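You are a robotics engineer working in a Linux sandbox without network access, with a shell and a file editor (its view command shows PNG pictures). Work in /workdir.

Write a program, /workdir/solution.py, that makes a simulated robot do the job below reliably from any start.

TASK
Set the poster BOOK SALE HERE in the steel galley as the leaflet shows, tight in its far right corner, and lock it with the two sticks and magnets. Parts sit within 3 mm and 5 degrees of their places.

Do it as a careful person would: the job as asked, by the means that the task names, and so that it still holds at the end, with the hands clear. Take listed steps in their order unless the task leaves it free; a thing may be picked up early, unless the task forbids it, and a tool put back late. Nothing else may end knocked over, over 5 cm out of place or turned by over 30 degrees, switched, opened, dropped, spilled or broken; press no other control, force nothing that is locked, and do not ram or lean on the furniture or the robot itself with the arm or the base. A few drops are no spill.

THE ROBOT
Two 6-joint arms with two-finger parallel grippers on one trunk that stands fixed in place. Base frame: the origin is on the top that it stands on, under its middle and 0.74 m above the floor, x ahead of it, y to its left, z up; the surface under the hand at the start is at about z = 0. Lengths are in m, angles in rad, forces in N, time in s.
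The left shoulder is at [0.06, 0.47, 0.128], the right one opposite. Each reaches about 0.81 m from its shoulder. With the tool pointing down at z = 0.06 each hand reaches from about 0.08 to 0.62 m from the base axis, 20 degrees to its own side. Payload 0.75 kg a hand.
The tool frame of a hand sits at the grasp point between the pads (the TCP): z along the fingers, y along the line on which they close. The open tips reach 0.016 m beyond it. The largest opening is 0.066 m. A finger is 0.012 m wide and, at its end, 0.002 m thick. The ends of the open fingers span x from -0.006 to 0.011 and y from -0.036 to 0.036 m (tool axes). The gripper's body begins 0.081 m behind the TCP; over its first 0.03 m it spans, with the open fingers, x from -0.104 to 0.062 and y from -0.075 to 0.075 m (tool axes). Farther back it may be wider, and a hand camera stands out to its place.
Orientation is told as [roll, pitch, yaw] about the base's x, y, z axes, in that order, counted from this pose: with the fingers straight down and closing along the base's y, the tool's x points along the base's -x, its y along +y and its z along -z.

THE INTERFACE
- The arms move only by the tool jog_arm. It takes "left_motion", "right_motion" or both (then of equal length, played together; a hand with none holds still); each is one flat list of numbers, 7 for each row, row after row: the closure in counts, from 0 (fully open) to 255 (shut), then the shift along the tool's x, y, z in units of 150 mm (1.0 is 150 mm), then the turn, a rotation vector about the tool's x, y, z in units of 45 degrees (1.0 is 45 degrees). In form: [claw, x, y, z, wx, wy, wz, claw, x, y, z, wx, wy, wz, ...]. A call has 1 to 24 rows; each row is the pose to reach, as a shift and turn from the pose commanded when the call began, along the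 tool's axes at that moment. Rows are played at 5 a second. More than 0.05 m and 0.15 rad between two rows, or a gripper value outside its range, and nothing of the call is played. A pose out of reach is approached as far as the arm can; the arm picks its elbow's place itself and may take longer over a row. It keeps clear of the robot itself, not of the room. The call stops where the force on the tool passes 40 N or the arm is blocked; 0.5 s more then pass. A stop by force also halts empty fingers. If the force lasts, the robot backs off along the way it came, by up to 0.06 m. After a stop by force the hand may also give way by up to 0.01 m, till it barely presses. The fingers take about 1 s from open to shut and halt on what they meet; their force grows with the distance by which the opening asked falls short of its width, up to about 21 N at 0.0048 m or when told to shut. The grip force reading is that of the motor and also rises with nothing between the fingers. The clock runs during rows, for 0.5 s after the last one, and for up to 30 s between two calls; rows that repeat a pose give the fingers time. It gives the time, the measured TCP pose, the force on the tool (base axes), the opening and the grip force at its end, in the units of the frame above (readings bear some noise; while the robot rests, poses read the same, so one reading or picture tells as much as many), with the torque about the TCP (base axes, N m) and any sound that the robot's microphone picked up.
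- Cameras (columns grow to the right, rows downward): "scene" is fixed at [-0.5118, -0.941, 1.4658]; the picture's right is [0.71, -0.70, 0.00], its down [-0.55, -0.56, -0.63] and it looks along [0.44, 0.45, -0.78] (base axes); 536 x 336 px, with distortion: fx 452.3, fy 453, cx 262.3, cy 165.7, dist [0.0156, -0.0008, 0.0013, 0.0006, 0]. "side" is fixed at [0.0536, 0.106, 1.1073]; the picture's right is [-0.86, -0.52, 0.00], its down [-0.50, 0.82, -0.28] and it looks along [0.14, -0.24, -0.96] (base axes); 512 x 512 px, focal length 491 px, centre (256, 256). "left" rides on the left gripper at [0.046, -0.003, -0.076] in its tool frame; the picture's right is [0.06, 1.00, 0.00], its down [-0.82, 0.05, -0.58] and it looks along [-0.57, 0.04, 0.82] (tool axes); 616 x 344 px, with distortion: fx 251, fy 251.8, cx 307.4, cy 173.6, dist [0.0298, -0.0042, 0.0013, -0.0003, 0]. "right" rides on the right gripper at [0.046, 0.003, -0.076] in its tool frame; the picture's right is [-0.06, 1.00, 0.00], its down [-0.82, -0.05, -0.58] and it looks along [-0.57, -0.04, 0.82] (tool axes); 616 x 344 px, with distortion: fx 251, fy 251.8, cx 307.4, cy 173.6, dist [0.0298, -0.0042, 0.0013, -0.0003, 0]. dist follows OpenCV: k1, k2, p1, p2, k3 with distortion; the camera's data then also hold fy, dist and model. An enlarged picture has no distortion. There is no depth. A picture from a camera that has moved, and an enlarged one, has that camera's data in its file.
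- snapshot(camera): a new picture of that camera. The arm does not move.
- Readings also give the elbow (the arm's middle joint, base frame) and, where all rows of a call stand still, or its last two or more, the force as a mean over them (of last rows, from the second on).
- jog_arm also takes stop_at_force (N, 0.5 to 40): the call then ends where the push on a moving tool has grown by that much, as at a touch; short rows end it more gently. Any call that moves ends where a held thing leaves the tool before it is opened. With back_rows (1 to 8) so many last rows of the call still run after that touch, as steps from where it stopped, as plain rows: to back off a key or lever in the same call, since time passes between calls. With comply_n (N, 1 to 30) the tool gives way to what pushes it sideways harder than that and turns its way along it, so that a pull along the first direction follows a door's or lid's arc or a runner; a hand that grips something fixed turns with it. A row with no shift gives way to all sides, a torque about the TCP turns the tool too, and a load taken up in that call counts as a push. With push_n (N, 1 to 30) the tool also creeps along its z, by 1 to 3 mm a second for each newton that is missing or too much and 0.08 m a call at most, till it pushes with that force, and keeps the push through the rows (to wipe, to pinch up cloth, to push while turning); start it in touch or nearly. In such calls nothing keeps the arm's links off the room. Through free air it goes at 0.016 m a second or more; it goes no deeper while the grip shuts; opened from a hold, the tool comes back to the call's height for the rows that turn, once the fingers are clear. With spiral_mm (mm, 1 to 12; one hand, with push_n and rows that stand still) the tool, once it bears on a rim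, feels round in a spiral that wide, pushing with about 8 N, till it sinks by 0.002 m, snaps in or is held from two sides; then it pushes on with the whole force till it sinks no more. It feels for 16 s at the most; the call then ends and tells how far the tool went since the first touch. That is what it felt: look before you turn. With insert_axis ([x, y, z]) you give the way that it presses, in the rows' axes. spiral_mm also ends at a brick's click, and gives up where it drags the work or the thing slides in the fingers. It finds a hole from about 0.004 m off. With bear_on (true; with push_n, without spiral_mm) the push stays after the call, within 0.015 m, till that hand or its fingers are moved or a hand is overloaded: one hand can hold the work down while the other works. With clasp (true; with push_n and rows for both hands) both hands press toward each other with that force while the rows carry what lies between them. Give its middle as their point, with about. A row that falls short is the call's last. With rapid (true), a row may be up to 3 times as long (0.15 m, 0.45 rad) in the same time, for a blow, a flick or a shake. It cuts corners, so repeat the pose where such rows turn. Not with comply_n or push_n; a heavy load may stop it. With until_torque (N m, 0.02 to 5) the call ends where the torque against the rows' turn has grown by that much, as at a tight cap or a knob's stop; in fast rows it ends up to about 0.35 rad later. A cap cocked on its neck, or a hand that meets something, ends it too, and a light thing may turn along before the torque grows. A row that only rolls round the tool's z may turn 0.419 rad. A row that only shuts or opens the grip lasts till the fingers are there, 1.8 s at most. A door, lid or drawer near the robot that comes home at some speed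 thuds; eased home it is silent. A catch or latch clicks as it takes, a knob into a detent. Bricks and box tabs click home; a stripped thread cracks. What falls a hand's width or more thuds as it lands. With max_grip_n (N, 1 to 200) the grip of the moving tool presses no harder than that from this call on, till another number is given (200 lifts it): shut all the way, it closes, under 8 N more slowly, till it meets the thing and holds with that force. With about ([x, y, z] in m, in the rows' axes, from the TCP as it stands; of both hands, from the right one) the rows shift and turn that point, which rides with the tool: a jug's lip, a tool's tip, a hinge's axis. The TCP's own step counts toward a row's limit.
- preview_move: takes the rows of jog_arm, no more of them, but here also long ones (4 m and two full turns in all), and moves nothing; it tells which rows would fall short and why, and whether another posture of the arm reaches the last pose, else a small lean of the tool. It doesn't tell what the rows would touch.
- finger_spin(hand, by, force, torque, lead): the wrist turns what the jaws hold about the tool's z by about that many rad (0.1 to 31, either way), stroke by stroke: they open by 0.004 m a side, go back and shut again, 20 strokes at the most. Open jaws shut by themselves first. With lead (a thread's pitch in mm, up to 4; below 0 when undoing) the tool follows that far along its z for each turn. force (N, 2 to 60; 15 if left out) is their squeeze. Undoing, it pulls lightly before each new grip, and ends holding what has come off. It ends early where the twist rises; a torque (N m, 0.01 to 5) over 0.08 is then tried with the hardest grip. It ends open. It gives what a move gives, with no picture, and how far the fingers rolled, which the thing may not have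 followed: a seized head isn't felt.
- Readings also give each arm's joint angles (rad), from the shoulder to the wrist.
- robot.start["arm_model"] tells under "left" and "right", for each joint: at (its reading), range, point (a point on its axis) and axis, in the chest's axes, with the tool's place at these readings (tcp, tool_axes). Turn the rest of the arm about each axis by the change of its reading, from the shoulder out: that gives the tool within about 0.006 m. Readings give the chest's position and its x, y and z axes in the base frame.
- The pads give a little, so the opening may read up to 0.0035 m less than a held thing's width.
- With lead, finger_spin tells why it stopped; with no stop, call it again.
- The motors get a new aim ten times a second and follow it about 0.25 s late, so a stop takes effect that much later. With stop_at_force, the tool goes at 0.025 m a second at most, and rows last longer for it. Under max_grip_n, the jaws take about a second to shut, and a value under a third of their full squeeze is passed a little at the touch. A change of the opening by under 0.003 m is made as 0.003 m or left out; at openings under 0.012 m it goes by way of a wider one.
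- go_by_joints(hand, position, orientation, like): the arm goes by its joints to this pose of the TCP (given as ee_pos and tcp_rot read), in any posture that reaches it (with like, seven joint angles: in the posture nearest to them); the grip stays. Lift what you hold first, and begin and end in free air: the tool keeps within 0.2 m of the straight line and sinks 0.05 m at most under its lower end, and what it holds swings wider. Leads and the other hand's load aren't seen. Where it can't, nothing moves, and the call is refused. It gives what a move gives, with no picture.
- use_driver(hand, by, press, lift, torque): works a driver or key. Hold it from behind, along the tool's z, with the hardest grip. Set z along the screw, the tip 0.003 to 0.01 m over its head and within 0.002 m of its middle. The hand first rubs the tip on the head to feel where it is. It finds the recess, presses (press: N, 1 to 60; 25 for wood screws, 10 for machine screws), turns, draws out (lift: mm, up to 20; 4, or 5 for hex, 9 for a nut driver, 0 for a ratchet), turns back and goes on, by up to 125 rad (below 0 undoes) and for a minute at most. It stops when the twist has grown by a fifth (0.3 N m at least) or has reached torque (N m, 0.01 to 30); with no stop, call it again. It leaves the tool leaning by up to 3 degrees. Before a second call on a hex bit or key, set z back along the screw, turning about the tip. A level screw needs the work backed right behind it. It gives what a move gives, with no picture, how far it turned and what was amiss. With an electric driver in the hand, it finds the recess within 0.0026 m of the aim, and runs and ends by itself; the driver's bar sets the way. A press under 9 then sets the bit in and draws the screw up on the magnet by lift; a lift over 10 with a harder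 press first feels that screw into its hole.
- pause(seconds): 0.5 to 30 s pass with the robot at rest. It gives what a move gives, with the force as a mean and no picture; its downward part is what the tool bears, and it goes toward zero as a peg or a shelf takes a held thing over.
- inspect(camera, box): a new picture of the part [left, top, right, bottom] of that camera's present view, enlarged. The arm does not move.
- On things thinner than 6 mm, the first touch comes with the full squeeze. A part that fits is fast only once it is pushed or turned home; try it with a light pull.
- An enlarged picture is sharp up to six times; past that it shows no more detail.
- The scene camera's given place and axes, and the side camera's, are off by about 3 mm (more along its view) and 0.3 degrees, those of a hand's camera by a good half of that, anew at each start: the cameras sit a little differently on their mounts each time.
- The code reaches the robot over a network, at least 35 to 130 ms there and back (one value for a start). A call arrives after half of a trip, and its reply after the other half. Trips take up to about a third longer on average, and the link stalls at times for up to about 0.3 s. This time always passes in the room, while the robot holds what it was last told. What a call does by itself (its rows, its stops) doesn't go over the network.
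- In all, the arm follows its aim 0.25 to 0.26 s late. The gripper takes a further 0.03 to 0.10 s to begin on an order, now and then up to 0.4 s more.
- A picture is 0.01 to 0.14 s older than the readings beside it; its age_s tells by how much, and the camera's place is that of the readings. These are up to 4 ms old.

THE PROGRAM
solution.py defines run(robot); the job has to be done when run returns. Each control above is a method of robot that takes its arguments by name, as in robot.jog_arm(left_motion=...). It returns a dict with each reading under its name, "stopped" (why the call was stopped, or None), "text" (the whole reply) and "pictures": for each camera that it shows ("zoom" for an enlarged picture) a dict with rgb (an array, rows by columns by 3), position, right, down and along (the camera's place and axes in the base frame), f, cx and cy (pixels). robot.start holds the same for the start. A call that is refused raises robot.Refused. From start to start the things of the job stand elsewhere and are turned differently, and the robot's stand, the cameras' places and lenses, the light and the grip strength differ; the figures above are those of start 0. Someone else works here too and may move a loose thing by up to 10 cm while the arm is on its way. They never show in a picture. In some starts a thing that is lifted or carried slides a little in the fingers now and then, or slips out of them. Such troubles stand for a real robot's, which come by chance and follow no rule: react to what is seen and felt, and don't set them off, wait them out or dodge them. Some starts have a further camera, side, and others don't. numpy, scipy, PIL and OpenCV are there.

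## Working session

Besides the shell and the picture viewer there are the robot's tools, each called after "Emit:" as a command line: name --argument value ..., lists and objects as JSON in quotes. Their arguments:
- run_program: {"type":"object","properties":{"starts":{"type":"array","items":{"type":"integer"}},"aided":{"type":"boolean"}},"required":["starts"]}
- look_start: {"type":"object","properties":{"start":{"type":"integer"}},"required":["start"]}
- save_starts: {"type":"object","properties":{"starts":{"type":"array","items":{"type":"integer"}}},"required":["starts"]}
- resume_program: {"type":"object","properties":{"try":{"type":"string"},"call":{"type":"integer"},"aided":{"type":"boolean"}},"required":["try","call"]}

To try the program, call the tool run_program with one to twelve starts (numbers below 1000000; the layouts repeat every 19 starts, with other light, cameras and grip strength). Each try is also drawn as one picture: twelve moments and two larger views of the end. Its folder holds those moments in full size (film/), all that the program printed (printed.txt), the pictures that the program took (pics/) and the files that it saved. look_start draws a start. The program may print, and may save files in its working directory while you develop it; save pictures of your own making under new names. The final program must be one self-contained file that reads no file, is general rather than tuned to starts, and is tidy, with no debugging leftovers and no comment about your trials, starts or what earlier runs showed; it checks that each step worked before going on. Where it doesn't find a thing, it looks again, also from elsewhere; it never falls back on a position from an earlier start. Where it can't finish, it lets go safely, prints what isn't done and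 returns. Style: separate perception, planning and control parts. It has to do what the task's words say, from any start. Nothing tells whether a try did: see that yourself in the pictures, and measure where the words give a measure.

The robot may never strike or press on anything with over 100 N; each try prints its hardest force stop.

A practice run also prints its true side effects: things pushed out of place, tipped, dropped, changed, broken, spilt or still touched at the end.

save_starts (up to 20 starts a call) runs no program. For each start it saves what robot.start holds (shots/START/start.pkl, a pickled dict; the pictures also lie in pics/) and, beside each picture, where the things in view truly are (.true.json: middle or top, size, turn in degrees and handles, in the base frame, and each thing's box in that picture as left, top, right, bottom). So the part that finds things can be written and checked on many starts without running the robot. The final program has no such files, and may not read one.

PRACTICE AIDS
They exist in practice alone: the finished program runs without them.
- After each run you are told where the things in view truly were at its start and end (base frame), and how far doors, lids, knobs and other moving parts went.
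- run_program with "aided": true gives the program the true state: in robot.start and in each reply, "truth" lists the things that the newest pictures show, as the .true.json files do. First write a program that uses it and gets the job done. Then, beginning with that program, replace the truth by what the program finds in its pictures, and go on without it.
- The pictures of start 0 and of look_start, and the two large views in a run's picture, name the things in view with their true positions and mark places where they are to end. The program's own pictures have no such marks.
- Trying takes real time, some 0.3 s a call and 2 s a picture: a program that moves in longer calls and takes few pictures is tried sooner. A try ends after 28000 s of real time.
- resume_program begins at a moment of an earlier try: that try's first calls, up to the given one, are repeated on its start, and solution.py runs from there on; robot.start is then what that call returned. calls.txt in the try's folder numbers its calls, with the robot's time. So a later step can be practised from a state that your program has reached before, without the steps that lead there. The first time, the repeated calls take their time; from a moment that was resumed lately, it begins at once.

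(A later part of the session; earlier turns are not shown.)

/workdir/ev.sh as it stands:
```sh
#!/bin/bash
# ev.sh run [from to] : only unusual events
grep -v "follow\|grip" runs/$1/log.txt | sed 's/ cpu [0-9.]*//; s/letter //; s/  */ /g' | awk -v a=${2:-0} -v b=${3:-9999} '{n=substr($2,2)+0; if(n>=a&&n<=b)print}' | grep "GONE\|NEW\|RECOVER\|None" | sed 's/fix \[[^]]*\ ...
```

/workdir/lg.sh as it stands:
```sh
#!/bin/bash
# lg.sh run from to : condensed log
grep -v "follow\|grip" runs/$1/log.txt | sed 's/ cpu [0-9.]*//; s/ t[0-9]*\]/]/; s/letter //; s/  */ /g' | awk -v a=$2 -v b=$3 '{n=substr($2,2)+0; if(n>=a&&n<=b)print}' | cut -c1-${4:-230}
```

Emit:
run_program --starts '[5,6,7,8,9,10,11,12]'

```text
start 5: the program ran to its end; ended at 1161 s after 638 calls; force stops 0; side effects: none; picture: runs/012_start5/film.png
truly, at the start (base frame, m): letter b block middle [0.114, -0.089, 0.012], turned 161.0 degrees; letter o block middle [0.286, 0.481, 0.021], turned 119.0 degrees; letter o block middle [0.304, -0.285, 0.021], turned -20.0 degrees; letter k block middle [0.276, 0.401, 0.021], turned -111.0 degrees; thin spacing strip middle [0.499, 0.141, 0.017], turned 56.0 degrees; letter s block middle [0.242, -0.17, 0.021], turned -163.0 degrees; letter a block middle [0.291, 0.26, 0.021], turned -172.0 degrees; letter l block middle [0.372, 0.378, 0.021], turned 47.0 degrees; letter e block middle [0.174, 0.211, 0.012], turned 120.0 degrees; thin spacing strip middle [0.482, 0.3, 0.017], turned 34.0 degrees; letter h block middle [0.369, 0.454, 0.021], turned -133.0 degrees; letter e block middle [0.17, -0.279, 0.012], turned 2.0 degrees; letter r block middle [0.255, -0.091, 0.021], turned -88.0 degrees; letter e block middle [0.298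, -0.365, 0.018], turned 158.0 degrees; long side stick middle [0.405, -0.145, 0.017], turned -90.0 degrees; short foot stick middle [0.477, -0.185, 0.017], turned -87.0 degrees
truly, at the end (base frame, m): letter b block middle [0.417, -0.015, 0.025], turned -90.0 degrees; letter o block middle [0.417, 0.015, 0.025], turned -90.0 degrees; letter o block middle [0.417, 0.045, 0.025], turned -90.0 degrees; letter k block middle [0.417, 0.075, 0.025], turned -90.0 degrees; thin spacing strip middle [0.342, 0.03, 0.021], turned 90.0 degrees; letter s block middle [0.367, -0.015, 0.025], turned -90.0 degrees; letter a block middle [0.367, 0.015, 0.025], turned -90.0 degrees; letter l block middle [0.367, 0.045, 0.025], turned -90.0 degrees; letter e block middle [0.367, 0.075, 0.025], turned -90.0 degrees; thin spacing strip middle [0.392, 0.03, 0.021], turned -90.0 degrees; letter h block middle [0.317, -0.015, 0.025], turned -90.0 degrees; letter e block middle [0.317, 0.015, 0.025], turned -90.0 degrees; letter r block middle [0.317, 0.045, 0.025], turned -90.0 degrees; letter e block middle [0.317, 0.075, 0.025], turned -90.0 degrees; long side stick middle [0.368, 0.1, 0.021], turned 180.0 degrees; short foot stick middle [0.286, 0.03, 0.021], turned -90.0 degrees
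Setback: stopped in row 18 (left hand): the held thing left the tool; the commanded pose is now the measured one
The poster is set and locked.
wall 2223 cpu 65 calls 638 pics 153 MB 186

start 6: the program ran to its end; ended at 1259 s after 678 calls; force stops 0; side effects: none; picture: runs/012_start6/film.png
truly, at the start (base frame, m): letter b block middle [0.279, -0.43, 0.021], turned -35.0 degrees; letter o block middle [0.212, 0.175, 0.021], turned 12.0 degrees; letter o block middle [0.344, -0.405, 0.021], turned -26.0 degrees; letter k block middle [0.174, 0.384, 0.012], turned -65.0 degrees; thin spacing strip middle [0.355, 0.171, 0.017], turned 25.0 degrees; letter s block middle [0.236, -0.245, 0.021], turned 115.0 degrees; letter a block middle [0.304, 0.38, 0.021], turned 8.0 degrees; letter l block middle [0.385, 0.282, 0.021], turned -58.0 degrees; letter e block middle [0.173, 0.06, 0.012], turned -125.0 degrees; thin spacing strip middle [0.5, 0.11, 0.017], turned -5.0 degrees; letter h block middle [0.506, 0.163, 0.021], turned 110.0 degrees; letter e block middle [0.212, -0.382, 0.021], turned -176.0 degrees; letter r block middle [0.172, -0.25, 0.012], turned -116.0 degrees; letter e block middle [0.326, -0.277, 0.021], turned 84.0 degrees; long side stick middle [0.405, -0.245, 0.017], turned -90.0 degrees; short foot stick middle [0.453, -0.268, 0.017], turned 96.0 degrees
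truly, at the end (base frame, m): letter b block middle [0.419, -0.117, 0.025], turned -90.0 degrees; letter o block middle [0.419, -0.087, 0.025], turned 90.0 degrees; letter o block middle [0.419, -0.057, 0.025], turned -90.0 degrees; letter k block middle [0.419, -0.027, 0.025], turned -90.0 degrees; thin spacing strip middle [0.394, -0.072, 0.021], turned -90.0 degrees; letter s block middle [0.369, -0.117, 0.025], turned -90.0 degrees; letter a block middle [0.369, -0.087, 0.025], turned -90.0 degrees; letter l block middle [0.369, -0.057, 0.025], turned -90.0 degrees; letter e block middle [0.319, -0.027, 0.025], turned -90.0 degrees; thin spacing strip middle [0.344, -0.072, 0.021], turned -90.0 degrees; letter h block middle [0.319, -0.117, 0.025], turned -90.0 degrees; letter e block middle [0.319, -0.087, 0.025], turned -90.0 degrees; letter r block middle [0.319, -0.057, 0.025], turned -90.0 degrees; letter e block middle [0.369, -0.027, 0.025], turned -90.0 degrees; long side stick middle [0.369, -0.002, 0.021], turned 0.0 degrees; short foot stick middle [0.288, -0.072, 0.021], turned 90.0 degrees
The poster is set and locked.
wall 2330 cpu 76 calls 678 pics 170 MB 186

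start 7: the program ran to its end; ended at 1054 s after 581 calls; force stops 0; side effects: none; picture: runs/012_start7/film.png
truly, at the start (base frame, m): letter b block middle [0.169, -0.361, 0.012], turned 51.0 degrees; letter o block middle [0.244, 0.443, 0.021], turned 12.0 degrees; letter o block middle [0.333, -0.154, 0.021], turned -88.0 degrees; letter k block middle [0.14, 0.083, 0.012], turned 165.0 degrees; thin spacing strip middle [0.49, 0.047, 0.017], turned -105.0 degrees; letter s block middle [0.248, -0.196, 0.021], turned 2.0 degrees; letter a block middle [0.4, 0.294, 0.021], turned -20.0 degrees; letter l block middle [0.379, 0.385, 0.021], turned -112.0 degrees; letter e block middle [0.193, 0.245, 0.017], turned 52.0 degrees; thin spacing strip middle [0.518, 0.283, 0.016], turned 129.0 degrees; letter h block middle [0.508, 0.383, 0.021], turned -77.0 degrees; letter e block middle [0.184, -0.247, 0.012], turned -26.0 degrees; letter r block middle [0.199, -0.099, 0.018], turned 149.0 degrees; letter e block middle [0.371, -0.304, 0.021], turned -122.0 degrees; long side stick middle [0.405, -0.145, 0.017], turned -90.0 degrees; short foot stick middle [0.46, -0.145, 0.017], turned -90.0 degrees
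truly, at the end (base frame, m): letter b block middle [0.418, -0.016, 0.025], turned -90.0 degrees; letter o block middle [0.418, 0.014, 0.025], turned 90.0 degrees; letter o block middle [0.418, 0.044, 0.025], turned -90.0 degrees; letter k block middle [0.418, 0.074, 0.025], turned -90.0 degrees; thin spacing strip middle [0.343, 0.029, 0.021], turned -90.0 degrees; letter s block middle [0.368, -0.016, 0.025], turned -90.0 degrees; letter a block middle [0.368, 0.014, 0.025], turned -90.0 degrees; letter l block middle [0.368, 0.044, 0.025], turned -90.0 degrees; letter e block middle [0.368, 0.074, 0.025], turned -90.0 degrees; thin spacing strip middle [0.393, 0.029, 0.021], turned 90.0 degrees; letter h block middle [0.318, -0.016, 0.025], turned -90.0 degrees; letter e block middle [0.318, 0.014, 0.025], turned -90.0 degrees; letter r block middle [0.318, 0.044, 0.025], turned -90.0 degrees; letter e block middle [0.318, 0.074, 0.025], turned -90.0 degrees; long side stick middle [0.369, 0.099, 0.021], turned 180.0 degrees; short foot stick middle [0.287, 0.028, 0.021], turned -90.0 degrees
The poster is set and locked.
wall 1984 cpu 59 calls 581 pics 142 MB 186

start 8: the program ran to its end; ended at 1111 s after 588 calls; force stops 0; side effects: none; picture: runs/012_start8/film.png
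truly, at the start (base frame, m): letter b block middle [0.169, -0.297, 0.012], turned 39.0 degrees; letter o block middle [0.222, 0.458, 0.021], turned -6.0 degrees; letter o block middle [0.333, -0.154, 0.021], turned -88.0 degrees; letter k block middle [0.286, 0.269, 0.021], turned 138.0 degrees; thin spacing strip middle [0.521, 0.212, 0.008], turned -89.0 degrees; letter s block middle [0.255, -0.154, 0.021], turned -90.0 degrees; letter a block middle [0.386, 0.404, 0.021], turned 71.0 degrees; letter l block middle [0.423, 0.225, 0.021], turned 151.0 degrees; letter e block middle [0.169, 0.128, 0.012], turned -143.0 degrees; thin spacing strip middle [0.379, 0.462, 0.017], turned -168.0 degrees; letter h block middle [0.493, 0.436, 0.021], turned 107.0 degrees; letter e block middle [0.228, -0.23, 0.021], turned -21.0 degrees; letter r block middle [0.172, -0.111, 0.012], turned 96.0 degrees; letter e block middle [0.333, -0.259, 0.021], turned 22.0 degrees; long side stick middle [0.405, -0.145, 0.017], turned -90.0 degrees; short foot stick middle [0.445, -0.121, 0.017], turned 86.0 degrees
truly, at the end (base frame, m): letter b block middle [0.419, -0.016, 0.025], turned -90.0 degrees; letter o block middle [0.419, 0.014, 0.025], turned 90.0 degrees; letter o block middle [0.419, 0.044, 0.025], turned 90.0 degrees; letter k block middle [0.419, 0.074, 0.025], turned -90.0 degrees; thin spacing strip middle [0.344, 0.029, 0.021], turned -90.0 degrees; letter s block middle [0.369, -0.016, 0.025], turned -90.0 degrees; letter a block middle [0.369, 0.014, 0.025], turned -90.0 degrees; letter l block middle [0.369, 0.044, 0.025], turned -90.0 degrees; letter e block middle [0.369, 0.074, 0.025], turned -90.0 degrees; thin spacing strip middle [0.394, 0.029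, 0.021], turned 90.0 degrees; letter h block middle [0.319, -0.016, 0.025], turned -90.0 degrees; letter e block middle [0.319, 0.074, 0.025], turned -90.0 degrees; letter r block middle [0.319, 0.044, 0.025], turned -90.0 degrees; letter e block middle [0.319, 0.014, 0.025], turned -90.0 degrees; long side stick middle [0.37, 0.099, 0.021], turned 0.0 degrees; short foot stick middle [0.288, 0.028, 0.021], turned 90.0 degrees
The poster is set and locked.
wall 2113 cpu 70 calls 588 pics 141 MB 186

start 9: the program ran to its end; ended at 432 s after 184 calls; force stops 0; side effects: none; picture: runs/012_start9/film.png
truly, at the start (base frame, m): letter b block middle [0.201, -0.408, 0.018], turned 168.0 degrees; letter o block middle [0.106, 0.072, 0.012], turned -100.0 degrees; letter o block middle [0.332, -0.275, 0.021], turned -50.0 degrees; letter k block middle [0.177, 0.314, 0.012], turned -77.0 degrees; thin spacing strip middle [0.297, 0.224, 0.017], turned -88.0 degrees; letter s block middle [0.175, -0.182, 0.012], turned -56.0 degrees; letter a block middle [0.488, -0.043, 0.021], turned -150.0 degrees; letter l block middle [0.387, 0.366, 0.021], turned 161.0 degrees; letter e block middle [0.188, 0.147, 0.016], turned 77.0 degrees; thin spacing strip middle [0.518, 0.175, 0.016], turned -32.0 degrees; letter h block middle [0.352, 0.165, 0.021], turned 175.0 degrees; letter e block middle [0.169, -0.3, 0.012], turned 161.0 degrees; letter r block middle [0.237, -0.22, 0.021], turned 173.0 degrees; letter e block middle [0.376, -0.459, 0.02], turned -41.0 degrees; long side stick middle [0.392, -0.283, 0.017], turned -87.0 degrees; short foot stick middle [0.46, -0.245, 0.017], turned -90.0 degrees
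truly, at the end (base frame, m): letter b block middle [0.201, -0.408, 0.018], turned 168.0 degrees; letter o block middle [0.106, 0.072, 0.012], turned -100.0 degrees; letter o block middle [0.332, -0.275, 0.021], turned -50.0 degrees; letter k block middle [0.177, 0.314, 0.012], turned -77.0 degrees; thin spacing strip middle [0.297, 0.224, 0.017], turned -88.0 degrees; letter s block middle [0.175, -0.182, 0.012], turned -56.0 degrees; letter a block middle [0.488, -0.043, 0.021], turned -150.0 degrees; letter l block middle [0.387, 0.366, 0.021], turned 161.0 degrees; letter e block middle [0.188, 0.147, 0.016], turned 77.0 degrees; thin spacing strip middle [0.518, 0.175, 0.016], turned -32.0 degrees; letter h block middle [0.352, 0.165, 0.021], turned 175.0 degrees; letter e block middle [0.169, -0.3, 0.012], turned 161.0 degrees; letter r block middle [0.237, -0.22, 0.021], turned 173.0 degrees; letter e block middle [0.376, -0.459, 0.02], turned -41.0 degrees; long side stick middle [0.392, -0.283, 0.017], turned -87.0 degrees; short foot stick middle [0.46, -0.245, 0.017], turned -90.0 degrees
Setback: something is in the hand's way
Setback: something is in the hand's way
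Setback: something is in the hand's way
Setback: something is in the hand's way
Setback: something is in the hand's way
Setback: something is in the hand's way
Stopped: no way was found to set letter 1 (B) of BOOK. Not done: letter 1 (B) of BOOK, letter 2 (O) of BOOK, letter 3 (O) of BOOK, letter 4 (K) of BOOK, the strip after BOOK, letter 1 (S) of SALE, letter 2 (A) of SALE, letter 3 (L) of SALE, letter 4 (E) of SALE, the strip after SALE, letter 1 (H) of HERE, letter 2 (E) of HERE, letter 3 (R) of HERE, letter 4 (E) of HERE, the foot stick, the side stick, the foot magnet, the side magnet
wall 868 cpu 222 calls 184 pics 82 MB 186

start 10: the program ran to its end; ended at 1527 s after 814 calls; force stops 1, the hardest at 40 N; side effects: none; picture: runs/012_start10/film.png
truly, at the start (base frame, m): letter b block middle [0.116, -0.2, 0.012], turned 69.0 degrees; letter o block middle [0.233, 0.185, 0.021], turned 48.0 degrees; letter o block middle [0.32, -0.289, 0.021], turned -158.0 degrees; letter k block middle [0.174, 0.33, 0.012], turned 46.0 degrees; thin spacing strip middle [0.427, 0.347, 0.017], turned 19.0 degrees; letter s block middle [0.241, -0.257, 0.021], turned 172.0 degrees; letter a block middle [0.3, 0.354, 0.021], turned -85.0 degrees; letter l block middle [0.348, 0.133, 0.021], turned -65.0 degrees; letter e block middle [0.171, 0.091, 0.012], turned 98.0 degrees; thin spacing strip middle [0.448, 0.213, 0.017], turned -149.0 degrees; letter h block middle [0.487, 0.123, 0.021], turned 7.0 degrees; letter e block middle [0.222, -0.446, 0.021], turned 19.0 degrees; letter r block middle [0.198, -0.191, 0.018], turned 56.0 degrees; letter e block middle [0.284, -0.451, 0.021], turned 17.0 degrees; long side stick middle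 [0.405, -0.245, 0.017], turned -90.0 degrees; short foot stick middle [0.447, -0.312, 0.017], turned 86.0 degrees
truly, at the end (base frame, m): letter b block middle [0.418, -0.119, 0.025], turned -90.0 degrees; letter o block middle [0.418, -0.089, 0.025], turned 90.0 degrees; letter o block middle [0.418, -0.059, 0.025], turned 90.0 degrees; letter k block middle [0.418, -0.029, 0.025], turned -90.0 degrees; thin spacing strip middle [0.343, -0.074, 0.021], turned -90.0 degrees; letter s block middle [0.368, -0.119, 0.025], turned -90.0 degrees; letter a block middle [0.368, -0.089, 0.025], turned -90.0 degrees; letter l block middle [0.368, -0.059, 0.025], turned -90.0 degrees; letter e block middle [0.318, -0.03, 0.025], turned -90.0 degrees; thin spacing strip middle [0.393, -0.074, 0.021], turned 90.0 degrees; letter h block middle [0.318, -0.12, 0.025], turned -90.0 degrees; letter e block middle [0.368, -0.029, 0.025], turned -90.0 degrees; letter r block middle [0.318, -0.06, 0.025], turned -90.0 degrees; letter e block middle [0.318, -0.09, 0.025], turned -90.0 degrees; long side stick middle [0.368, -0.004, 0.021], turned -180.0 degrees; short foot stick middle [0.287, -0.076, 0.021], turned 91.0 degrees
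Setback: stopped in row 6 (right hand): the held thing left the tool; the commanded pose is now the measured one
Setback: stopped in row 8 (right hand): the force on the tool passed its limit at 40 N (the readings are from after the stop); the commanded pose is now the measured one
The poster is set and locked.
wall 3006 cpu 82 calls 814 pics 196 MB 186

start 11: the program ran to its end; ended at 3188 s after 1667 calls; force stops 0; side effects: none; picture: runs/012_start11/film.png
truly, at the start (base frame, m): letter b block middle [0.223, -0.34, 0.021], turned -124.0 degrees; letter o block middle [0.268, 0.389, 0.021], turned 178.0 degrees; letter o block middle [0.306, -0.258, 0.021], turned 0.0 degrees; letter k block middle [0.196, 0.336, 0.017], turned -7.0 degrees; thin spacing strip middle [0.31, 0.405, 0.017], turned -86.0 degrees; letter s block middle [0.18, -0.128, 0.012], turned 2.0 degrees; letter a block middle [0.494, 0.163, 0.021], turned -81.0 degrees; letter l block middle [0.367, 0.378, 0.021], turned 153.0 degrees; letter e block middle [0.229, 0.154, 0.021], turned -66.0 degrees; thin spacing strip middle [0.518, 0.084, 0.016], turned -25.0 degrees; letter h block middle [0.503, 0.31, 0.021], turned -115.0 degrees; letter e block middle [0.222, -0.414, 0.018], turned -140.0 degrees; letter r block middle [0.241, -0.207, 0.021], turned -36.0 degrees; letter e block middle [0.447, -0.369, 0.021], turned -9.0 degrees; long side stick middle [0.405, -0.195, 0.017], turned -90.0 degrees; short foot stick middle [0.46, -0.195, 0.017], turned -90.0 degrees
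truly, at the end (base frame, m): letter b block middle [0.408, -0.063, 0.025], turned -91.0 degrees; letter o block middle [0.268, 0.389, 0.021], turned 178.0 degrees; letter o block middle [0.306, -0.258, 0.021], turned 0.0 degrees; letter k block middle [0.196, 0.336, 0.017], turned -7.0 degrees; thin spacing strip middle [0.31, 0.405, 0.017], turned -86.0 degrees; letter s block middle [0.18, -0.128, 0.012], turned 2.0 degrees; letter a block middle [0.494, 0.163, 0.021], turned -81.0 degrees; letter l block middle [0.367, 0.378, 0.021], turned 153.0 degrees; letter e block middle [0.229, 0.154, 0.021], turned -66.0 degrees; thin spacing strip middle [0.518, 0.084, 0.016], turned -25.0 degrees; letter h block middle [0.503, 0.31, 0.021], turned -115.0 degrees; letter e block middle [0.222, -0.414, 0.018], turned -140.0 degrees; letter r block middle [0.241, -0.207, 0.021], turned -36.0 degrees; letter e block middle [0.447, -0.369, 0.021], turned -9.0 degrees; long side stick middle [0.405, -0.195, 0.017], turned -90.0 degrees; short foot stick middle [0.46, -0.195, 0.017], turned -90.0 degrees
Stopped: no way was found to set letter 1 (B) of BOOK. Not done: letter 1 (B) of BOOK, letter 2 (O) of BOOK, letter 3 (O) of BOOK, letter 4 (K) of BOOK, the strip after BOOK, letter 1 (S) of SALE, letter 2 (A) of SALE, letter 3 (L) of SALE, letter 4 (E) of SALE, the strip after SALE, letter 1 (H) of HERE, letter 2 (E) of HERE, letter 3 (R) of HERE, letter 4 (E) of HERE, the foot stick, the side stick, the foot magnet, the side magnet
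wall 5765 cpu 633 calls 1667 pics 807 MB 186

start 12: the program ran to its end; ended at 1231 s after 673 calls; force stops 0; side effects: none; picture: runs/012_start12/film.png
truly, at the start (base frame, m): letter b block middle [0.226, -0.365, 0.018], turned 53.0 degrees; letter o block middle [0.262, 0.291, 0.021], turned -106.0 degrees; letter o block middle [0.289, -0.283, 0.021], turned -31.0 degrees; letter k block middle [0.165, 0.318, 0.012], turned 177.0 degrees; thin spacing strip middle [0.5, 0.286, 0.017], turned -108.0 degrees; letter s block middle [0.173, -0.089, 0.012], turned 102.0 degrees; letter a block middle [0.518, 0.131, 0.018], turned 157.0 degrees; letter l block middle [0.399, 0.472, 0.021], turned -116.0 degrees; letter e block middle [0.181, 0.212, 0.012], turned 62.0 degrees; thin spacing strip middle [0.45, 0.265, 0.017], turned -90.0 degrees; letter h block middle [0.4, 0.411, 0.021], turned 131.0 degrees; letter e block middle [0.166, 0.015, 0.012], turned 83.0 degrees; letter r block middle [0.234, -0.122, 0.021], turned 2.0 degrees; letter e block middle [0.371, -0.26, 0.021], turned -26.0 degrees; long side stick middle [0.405, -0.145, 0.017], turned -90.0 degrees; short foot stick middle [0.466, -0.26, 0.017], turned -64.0 degrees
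truly, at the end (base frame, m): letter b block middle [0.417, -0.014, 0.025], turned -90.0 degrees; letter o block middle [0.417, 0.016, 0.025], turned 90.0 degrees; letter o block middle [0.417, 0.046, 0.025], turned 90.0 degrees; letter k block middle [0.417, 0.076, 0.025], turned -90.0 degrees; thin spacing strip middle [0.342, 0.031, 0.021], turned 90.0 degrees; letter s block middle [0.367, -0.014, 0.025], turned -90.0 degrees; letter a block middle [0.367, 0.016, 0.025], turned -90.0 degrees; letter l block middle [0.367, 0.046, 0.025], turned -90.0 degrees; letter e block middle [0.317, 0.076, 0.025], turned -90.0 degrees; thin spacing strip middle [0.392, 0.031, 0.021], turned 90.0 degrees; letter h block middle [0.317, -0.014, 0.025], turned -90.0 degrees; letter e block middle [0.367, 0.076, 0.025], turned -90.0 degrees; letter r block middle [0.317, 0.046, 0.025], turned -90.0 degrees; letter e block middle [0.317, 0.016, 0.025], turned -90.0 degrees; long side stick middle [0.367, 0.101, 0.021], turned -180.0 degrees; short foot stick middle [0.286, 0.03, 0.021], turned -90.0 degrees
The poster is set and locked.
wall 2358 cpu 75 calls 673 pics 156 MB 186
```

```bash
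cd /workdir && for s in 5 6 7 8 10 12; do echo == $s; ./ev.sh 012_start$s 1 9999 200 | grep -v "None"; done; echo; ./lg.sh 012_start9 28 34 330 | sed 's/fix \[[^]]*\] [0-9.]* //'; grep -B3 RECOVER runs/012_start9/log.txt | sed -n 3,12p | cut -c1-150; ./lg.sh 012_start11 28 38 220
```

```text
== 5
[63 p29 t100] look r GONE B(115 -91 12 y161 t0 s0.02 b0.0) 
[67 p31 t106] look r NEW B(166 -33 11 y159 t3 s0.92 b0.0) 
[287 p77 t509] RECOVER 'stopped in row 18 (left hand): the held thing left the tool; the commanded pose is now the measured one'
[290 p78 t511] look l NEW E(317 104 25 y-121 t0 s0.87 b0.0) 
[637 p153 t1157] RECOVER 'stopped in row 18 (left hand): the held thing left the tool; the commanded pose is now the measured one'
== 6
[129 p42 t219] look r NEW O(342 -405 17 y-27 t2 s0.94 b0.0) 
[496 p129 t893] look l NEW E(171 59 11 y-125 t0 s0.82 b0.0) 
== 7
== 8
== 10
[181 p64 t286] look r NEW O(327 -287 20 y22 t1 s0.93 b0.0) 
[562 p140 t1016] RECOVER 'stopped in row 6 (right hand): the held thing left the tool; the commanded pose is now the measured one'
[565 p141 t1018] look r NEW side stick(407 -229 18 y-89 t1 s1.00 b0.0) 
[629 p153 t1135] RECOVER 'stopped in row 8 (right hand): the force on the tool passed its limit at 40 N (the readings are from after the stop); the commanded pose is now the measured one'
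[813 p196 t1521] RECOVER 'stopped in row 8 (right hand): the force on the tool passed its limit at 40 N (the readings are from after the stop); the commanded pose is now the measured one'
== 12

[60 p28] galley [ 440.9 -130.9 13. ] strip(299 224 17 y92 t0 s0.99 b1.5) magnet(393 256 23 y98 t0 s0.81 b0.0) A(491 -43 21 y-150 t1 s0.95 b0.0) strip(521 175 16 y148 t8 s0.84 b1.0) foot stick(462 -245 17 y90 t0 s0.96 b0.1) F(335 -191 21 y-93 t0 s0.76 b0.0) O(334 -275 21 y-50 t0 s0.83 b0.0) side stick(394 -283 17 y-87 t0 s0.99 b0
[63 p29] look r |
[65 p30] look r |
[67 p31] look r |
[69 p32] look r |
[71 p33] look r |
[73 p34] look r |
[103 p48 t148] plan letter 1 (B) of BOOK FETCH right cost 2.7 B(201 -408 18 y168 t21 s0.81 b0.0) w 30 gap 47 lean -28 cpu 0.3
[104 p48 t150]    follow r [ -9.3   2.  -36.3] to [ 196.9 -407.9   40.9] miss [13.  -4.1 25.8] rot 2.6  gap 47.0
[105 p48 t151]    follow r [-13.4   4.3 -26.1] to [ 196.9 -407.9   40.9] miss [11.2 -4.9 24.1] rot 2.7  gap 47.0
[105 p48 t151] RECOVER "something is in the hand's way"
--
[107 p49 t154] plan letter 1 (B) of BOOK FETCH right cost 4.8 B(201 -408 18 y168 t21 s0.87 b0.0) w 30 gap 47 lean -28 cpu 0.4
[108 p49 t156]    follow r [ -8.8   4.7 -49.4] to [ 197.  -407.9   41. ] miss [12.  -5.6 31.4] rot 3.0  gap 47.0
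[109 p49 t157]    follow r [-12.4   5.7 -31.5] to [ 197.  -407.9   41. ] miss [10.6 -6.2 29.2] rot 3.2  gap 47.0
[109 p49 t157] RECOVER "something is in the hand's way"
--
[60 p28] galley [401.4 -40.5 13. ] S(158 -95 11 y3 t0 s0.68 b0.0) side stick(371 -151 17 y91 t0 s0.22 b0.1) F(300 -102 16 y-94 t6 s0.68 b0.0) foot stick(421 -146 19 y90 t90 s0.40 b0.1) strip(495 121 17 y-25 t3 s0.41 b0.0
[60 p28] plan 1 (B) of BOOK FETCH right cost 1.1 B(209 -300 12 y-121 t0 s0.26 b0.0) w 42 gap 66 lean 14
[63 p29] look r fix [-4.3 -0.9 5.5] 1.2 GONE R(219 -172 9 y-33 t2 s0.13 b0.0) GONE B(209 -300 12 y-121 t0 s0.02 b0.0) NEW R(211 -197 11 y-36 t4 s0.85 b0.0) NEW O(277 -247 6 y-0 t3 s0.88 b0.0) |
[65 p30] look r fix [-1.9 -4.7 2.8] 0.6 GONE magnet(373 -383 14 y78 t0 s0.09 b0.0) GONE E(240 -394 12 y-138 t0 s0.07 b0.0) NEW B(202 -320 -2 y-123 t5 s0.98 b0.0) NEW magnet(331 -385 14 y-110 t0 s0.58 b0.0) |
[67 p31] look r fix [-7.5 1.1 -2.1] 1.0 GONE O(273 -240 21 y5 t10 s0.15 b0.0) NEW O(283 -244 17 y-2 t4 s0.69 b0.0) |
[69 p32] look r fix [-8.4 -0.9 2.8] 1.6 GONE B(202 -320 -2 y-123 t5 s0.20 b0.0) NEW B(207 -312 9 y-123 t5 s0.78 b0.0) NEW E(209 -387 11 y-136 t0 s0.64 b0.0) |
[69 p32] plan 1 (B) of BOOK FETCH right cost 1.6 B(207 -312 9 y-123 t5 s0.78 b0.0) w 42 gap 66 lean 7
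[71 p33] look r fix [-2.8 -1.2 8.3] 1.4 GONE magnet(337 -383 14 y-109 t0 s0.04 b0.0) GONE O(282 -236 21 y-1 t0 s0.09 b0.0) GONE B(207 -312 12 y-123 t0 s0.21 b0.0) NEW O(278 -246 8 y0 t3 s0.90 b0.0) NEW B(194 -331 11 y-12
[73 p34] look r fix [ 1.1 -1.4 0.7] 0.2 GONE E(424 -315 11 y-6 t0 s0.17 b0.0) NEW E(438 -338 8 y-8 t3 s0.70 b0.0) NEW side stick(392 -177 19 y90 t90 s0.53 b0.0) NEW magnet(356 -384 15 y80 t7 s0.55 b0.0) |
[73 p34] plan 1 (B) of BOOK FETCH right cost 1.3 B(194 -331 11 y-124 t1 s0.56 b0.0) w 42 gap 56 lean 7
[75 p35] look r fix [-4.8 -1.3 12.1] 0.8 GONE E(209 -387 12 y-136 t0 s0.02 b0.0) |
[77 p36] look r fix [ 1.5 -0. 6.7] 1.1 GONE R(213 -194 12 y-35 t0 s0.14 b0.0) GONE B(193 -330 12 y-125 t0 s0.12 b0.0) NEW B(214 -320 11 y-123 t0 s0.68 b0.0) NEW R(227 -189 16 y-33 t1 s0.79 b0.0) NEW E(216 -394 11 y-137 t
[77 p36] plan 1 (B) of BOOK FETCH right cost 1.1 B(214 -320 11 y-123 t0 s0.68 b0.0) w 42 gap 66 lean 14
[79 p37] look r fix [-5.1 -4.4 9.1] 1.6 GONE magnet(355 -385 14 y79 t0 s0.00 b0.0) GONE B(214 -320 12 y-123 t0 s0.15 b0.0) GONE R(227 -189 16 y-33 t1 s0.28 b0.0) NEW R(211 -199 12 y-36 t3 s0.87 b0.0) NEW B(193 -334 11 y-
[81 p38] look r fix [-0. -2.2 3.1] 0.2 NEW magnet(357 -384 13 y81 t3 s0.63 b0.0) |
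[81 p38] plan 1 (B) of BOOK FETCH right cost 1.4 B(193 -334 11 y-125 t0 s0.69 b0.0) w 42 gap 53 lean 7
```

```bash
cd /workdir; ls; wc -l src/*.py; ls runs
```

```text
ba.py
base.py
build.py
dbg
dev1.py
dv.py
ed.py
ev.sh
kin.py
lg.sh
old
pics
prog.py
runs
see.py
shots
solution.py
src
st.py
start0
t1.py
t10.py
t11.py
t12.py
t2.py
t3.py
t4.py
t5.py
t6.py
t7.py
t8.py
t9.py
tmp
tools.py
   182 src/1_geometry.py
    44 src/2_glyphs.py
   173 src/3_shapes.py
   485 src/4_vision.py
   325 src/5_scene.py
   434 src/6_planning.py
   168 src/7_control.py
   351 src/8_job.py
  2162 total
002_start5
003_start5
004_start1
005_start0
005_start1
005_start2
005_start3
005_start4
005_start5
006_start10
006_start14
006_start9
007_start10
007_start14
008_start0
008_start1
008_start2
008_start3
009_start0
009_start3
009_start4
010_start0
011_start0
011_start2
011_start3
011_start4
012_start10
012_start11
012_start12
012_start5
012_start6
012_start7
012_start8
012_start9
```

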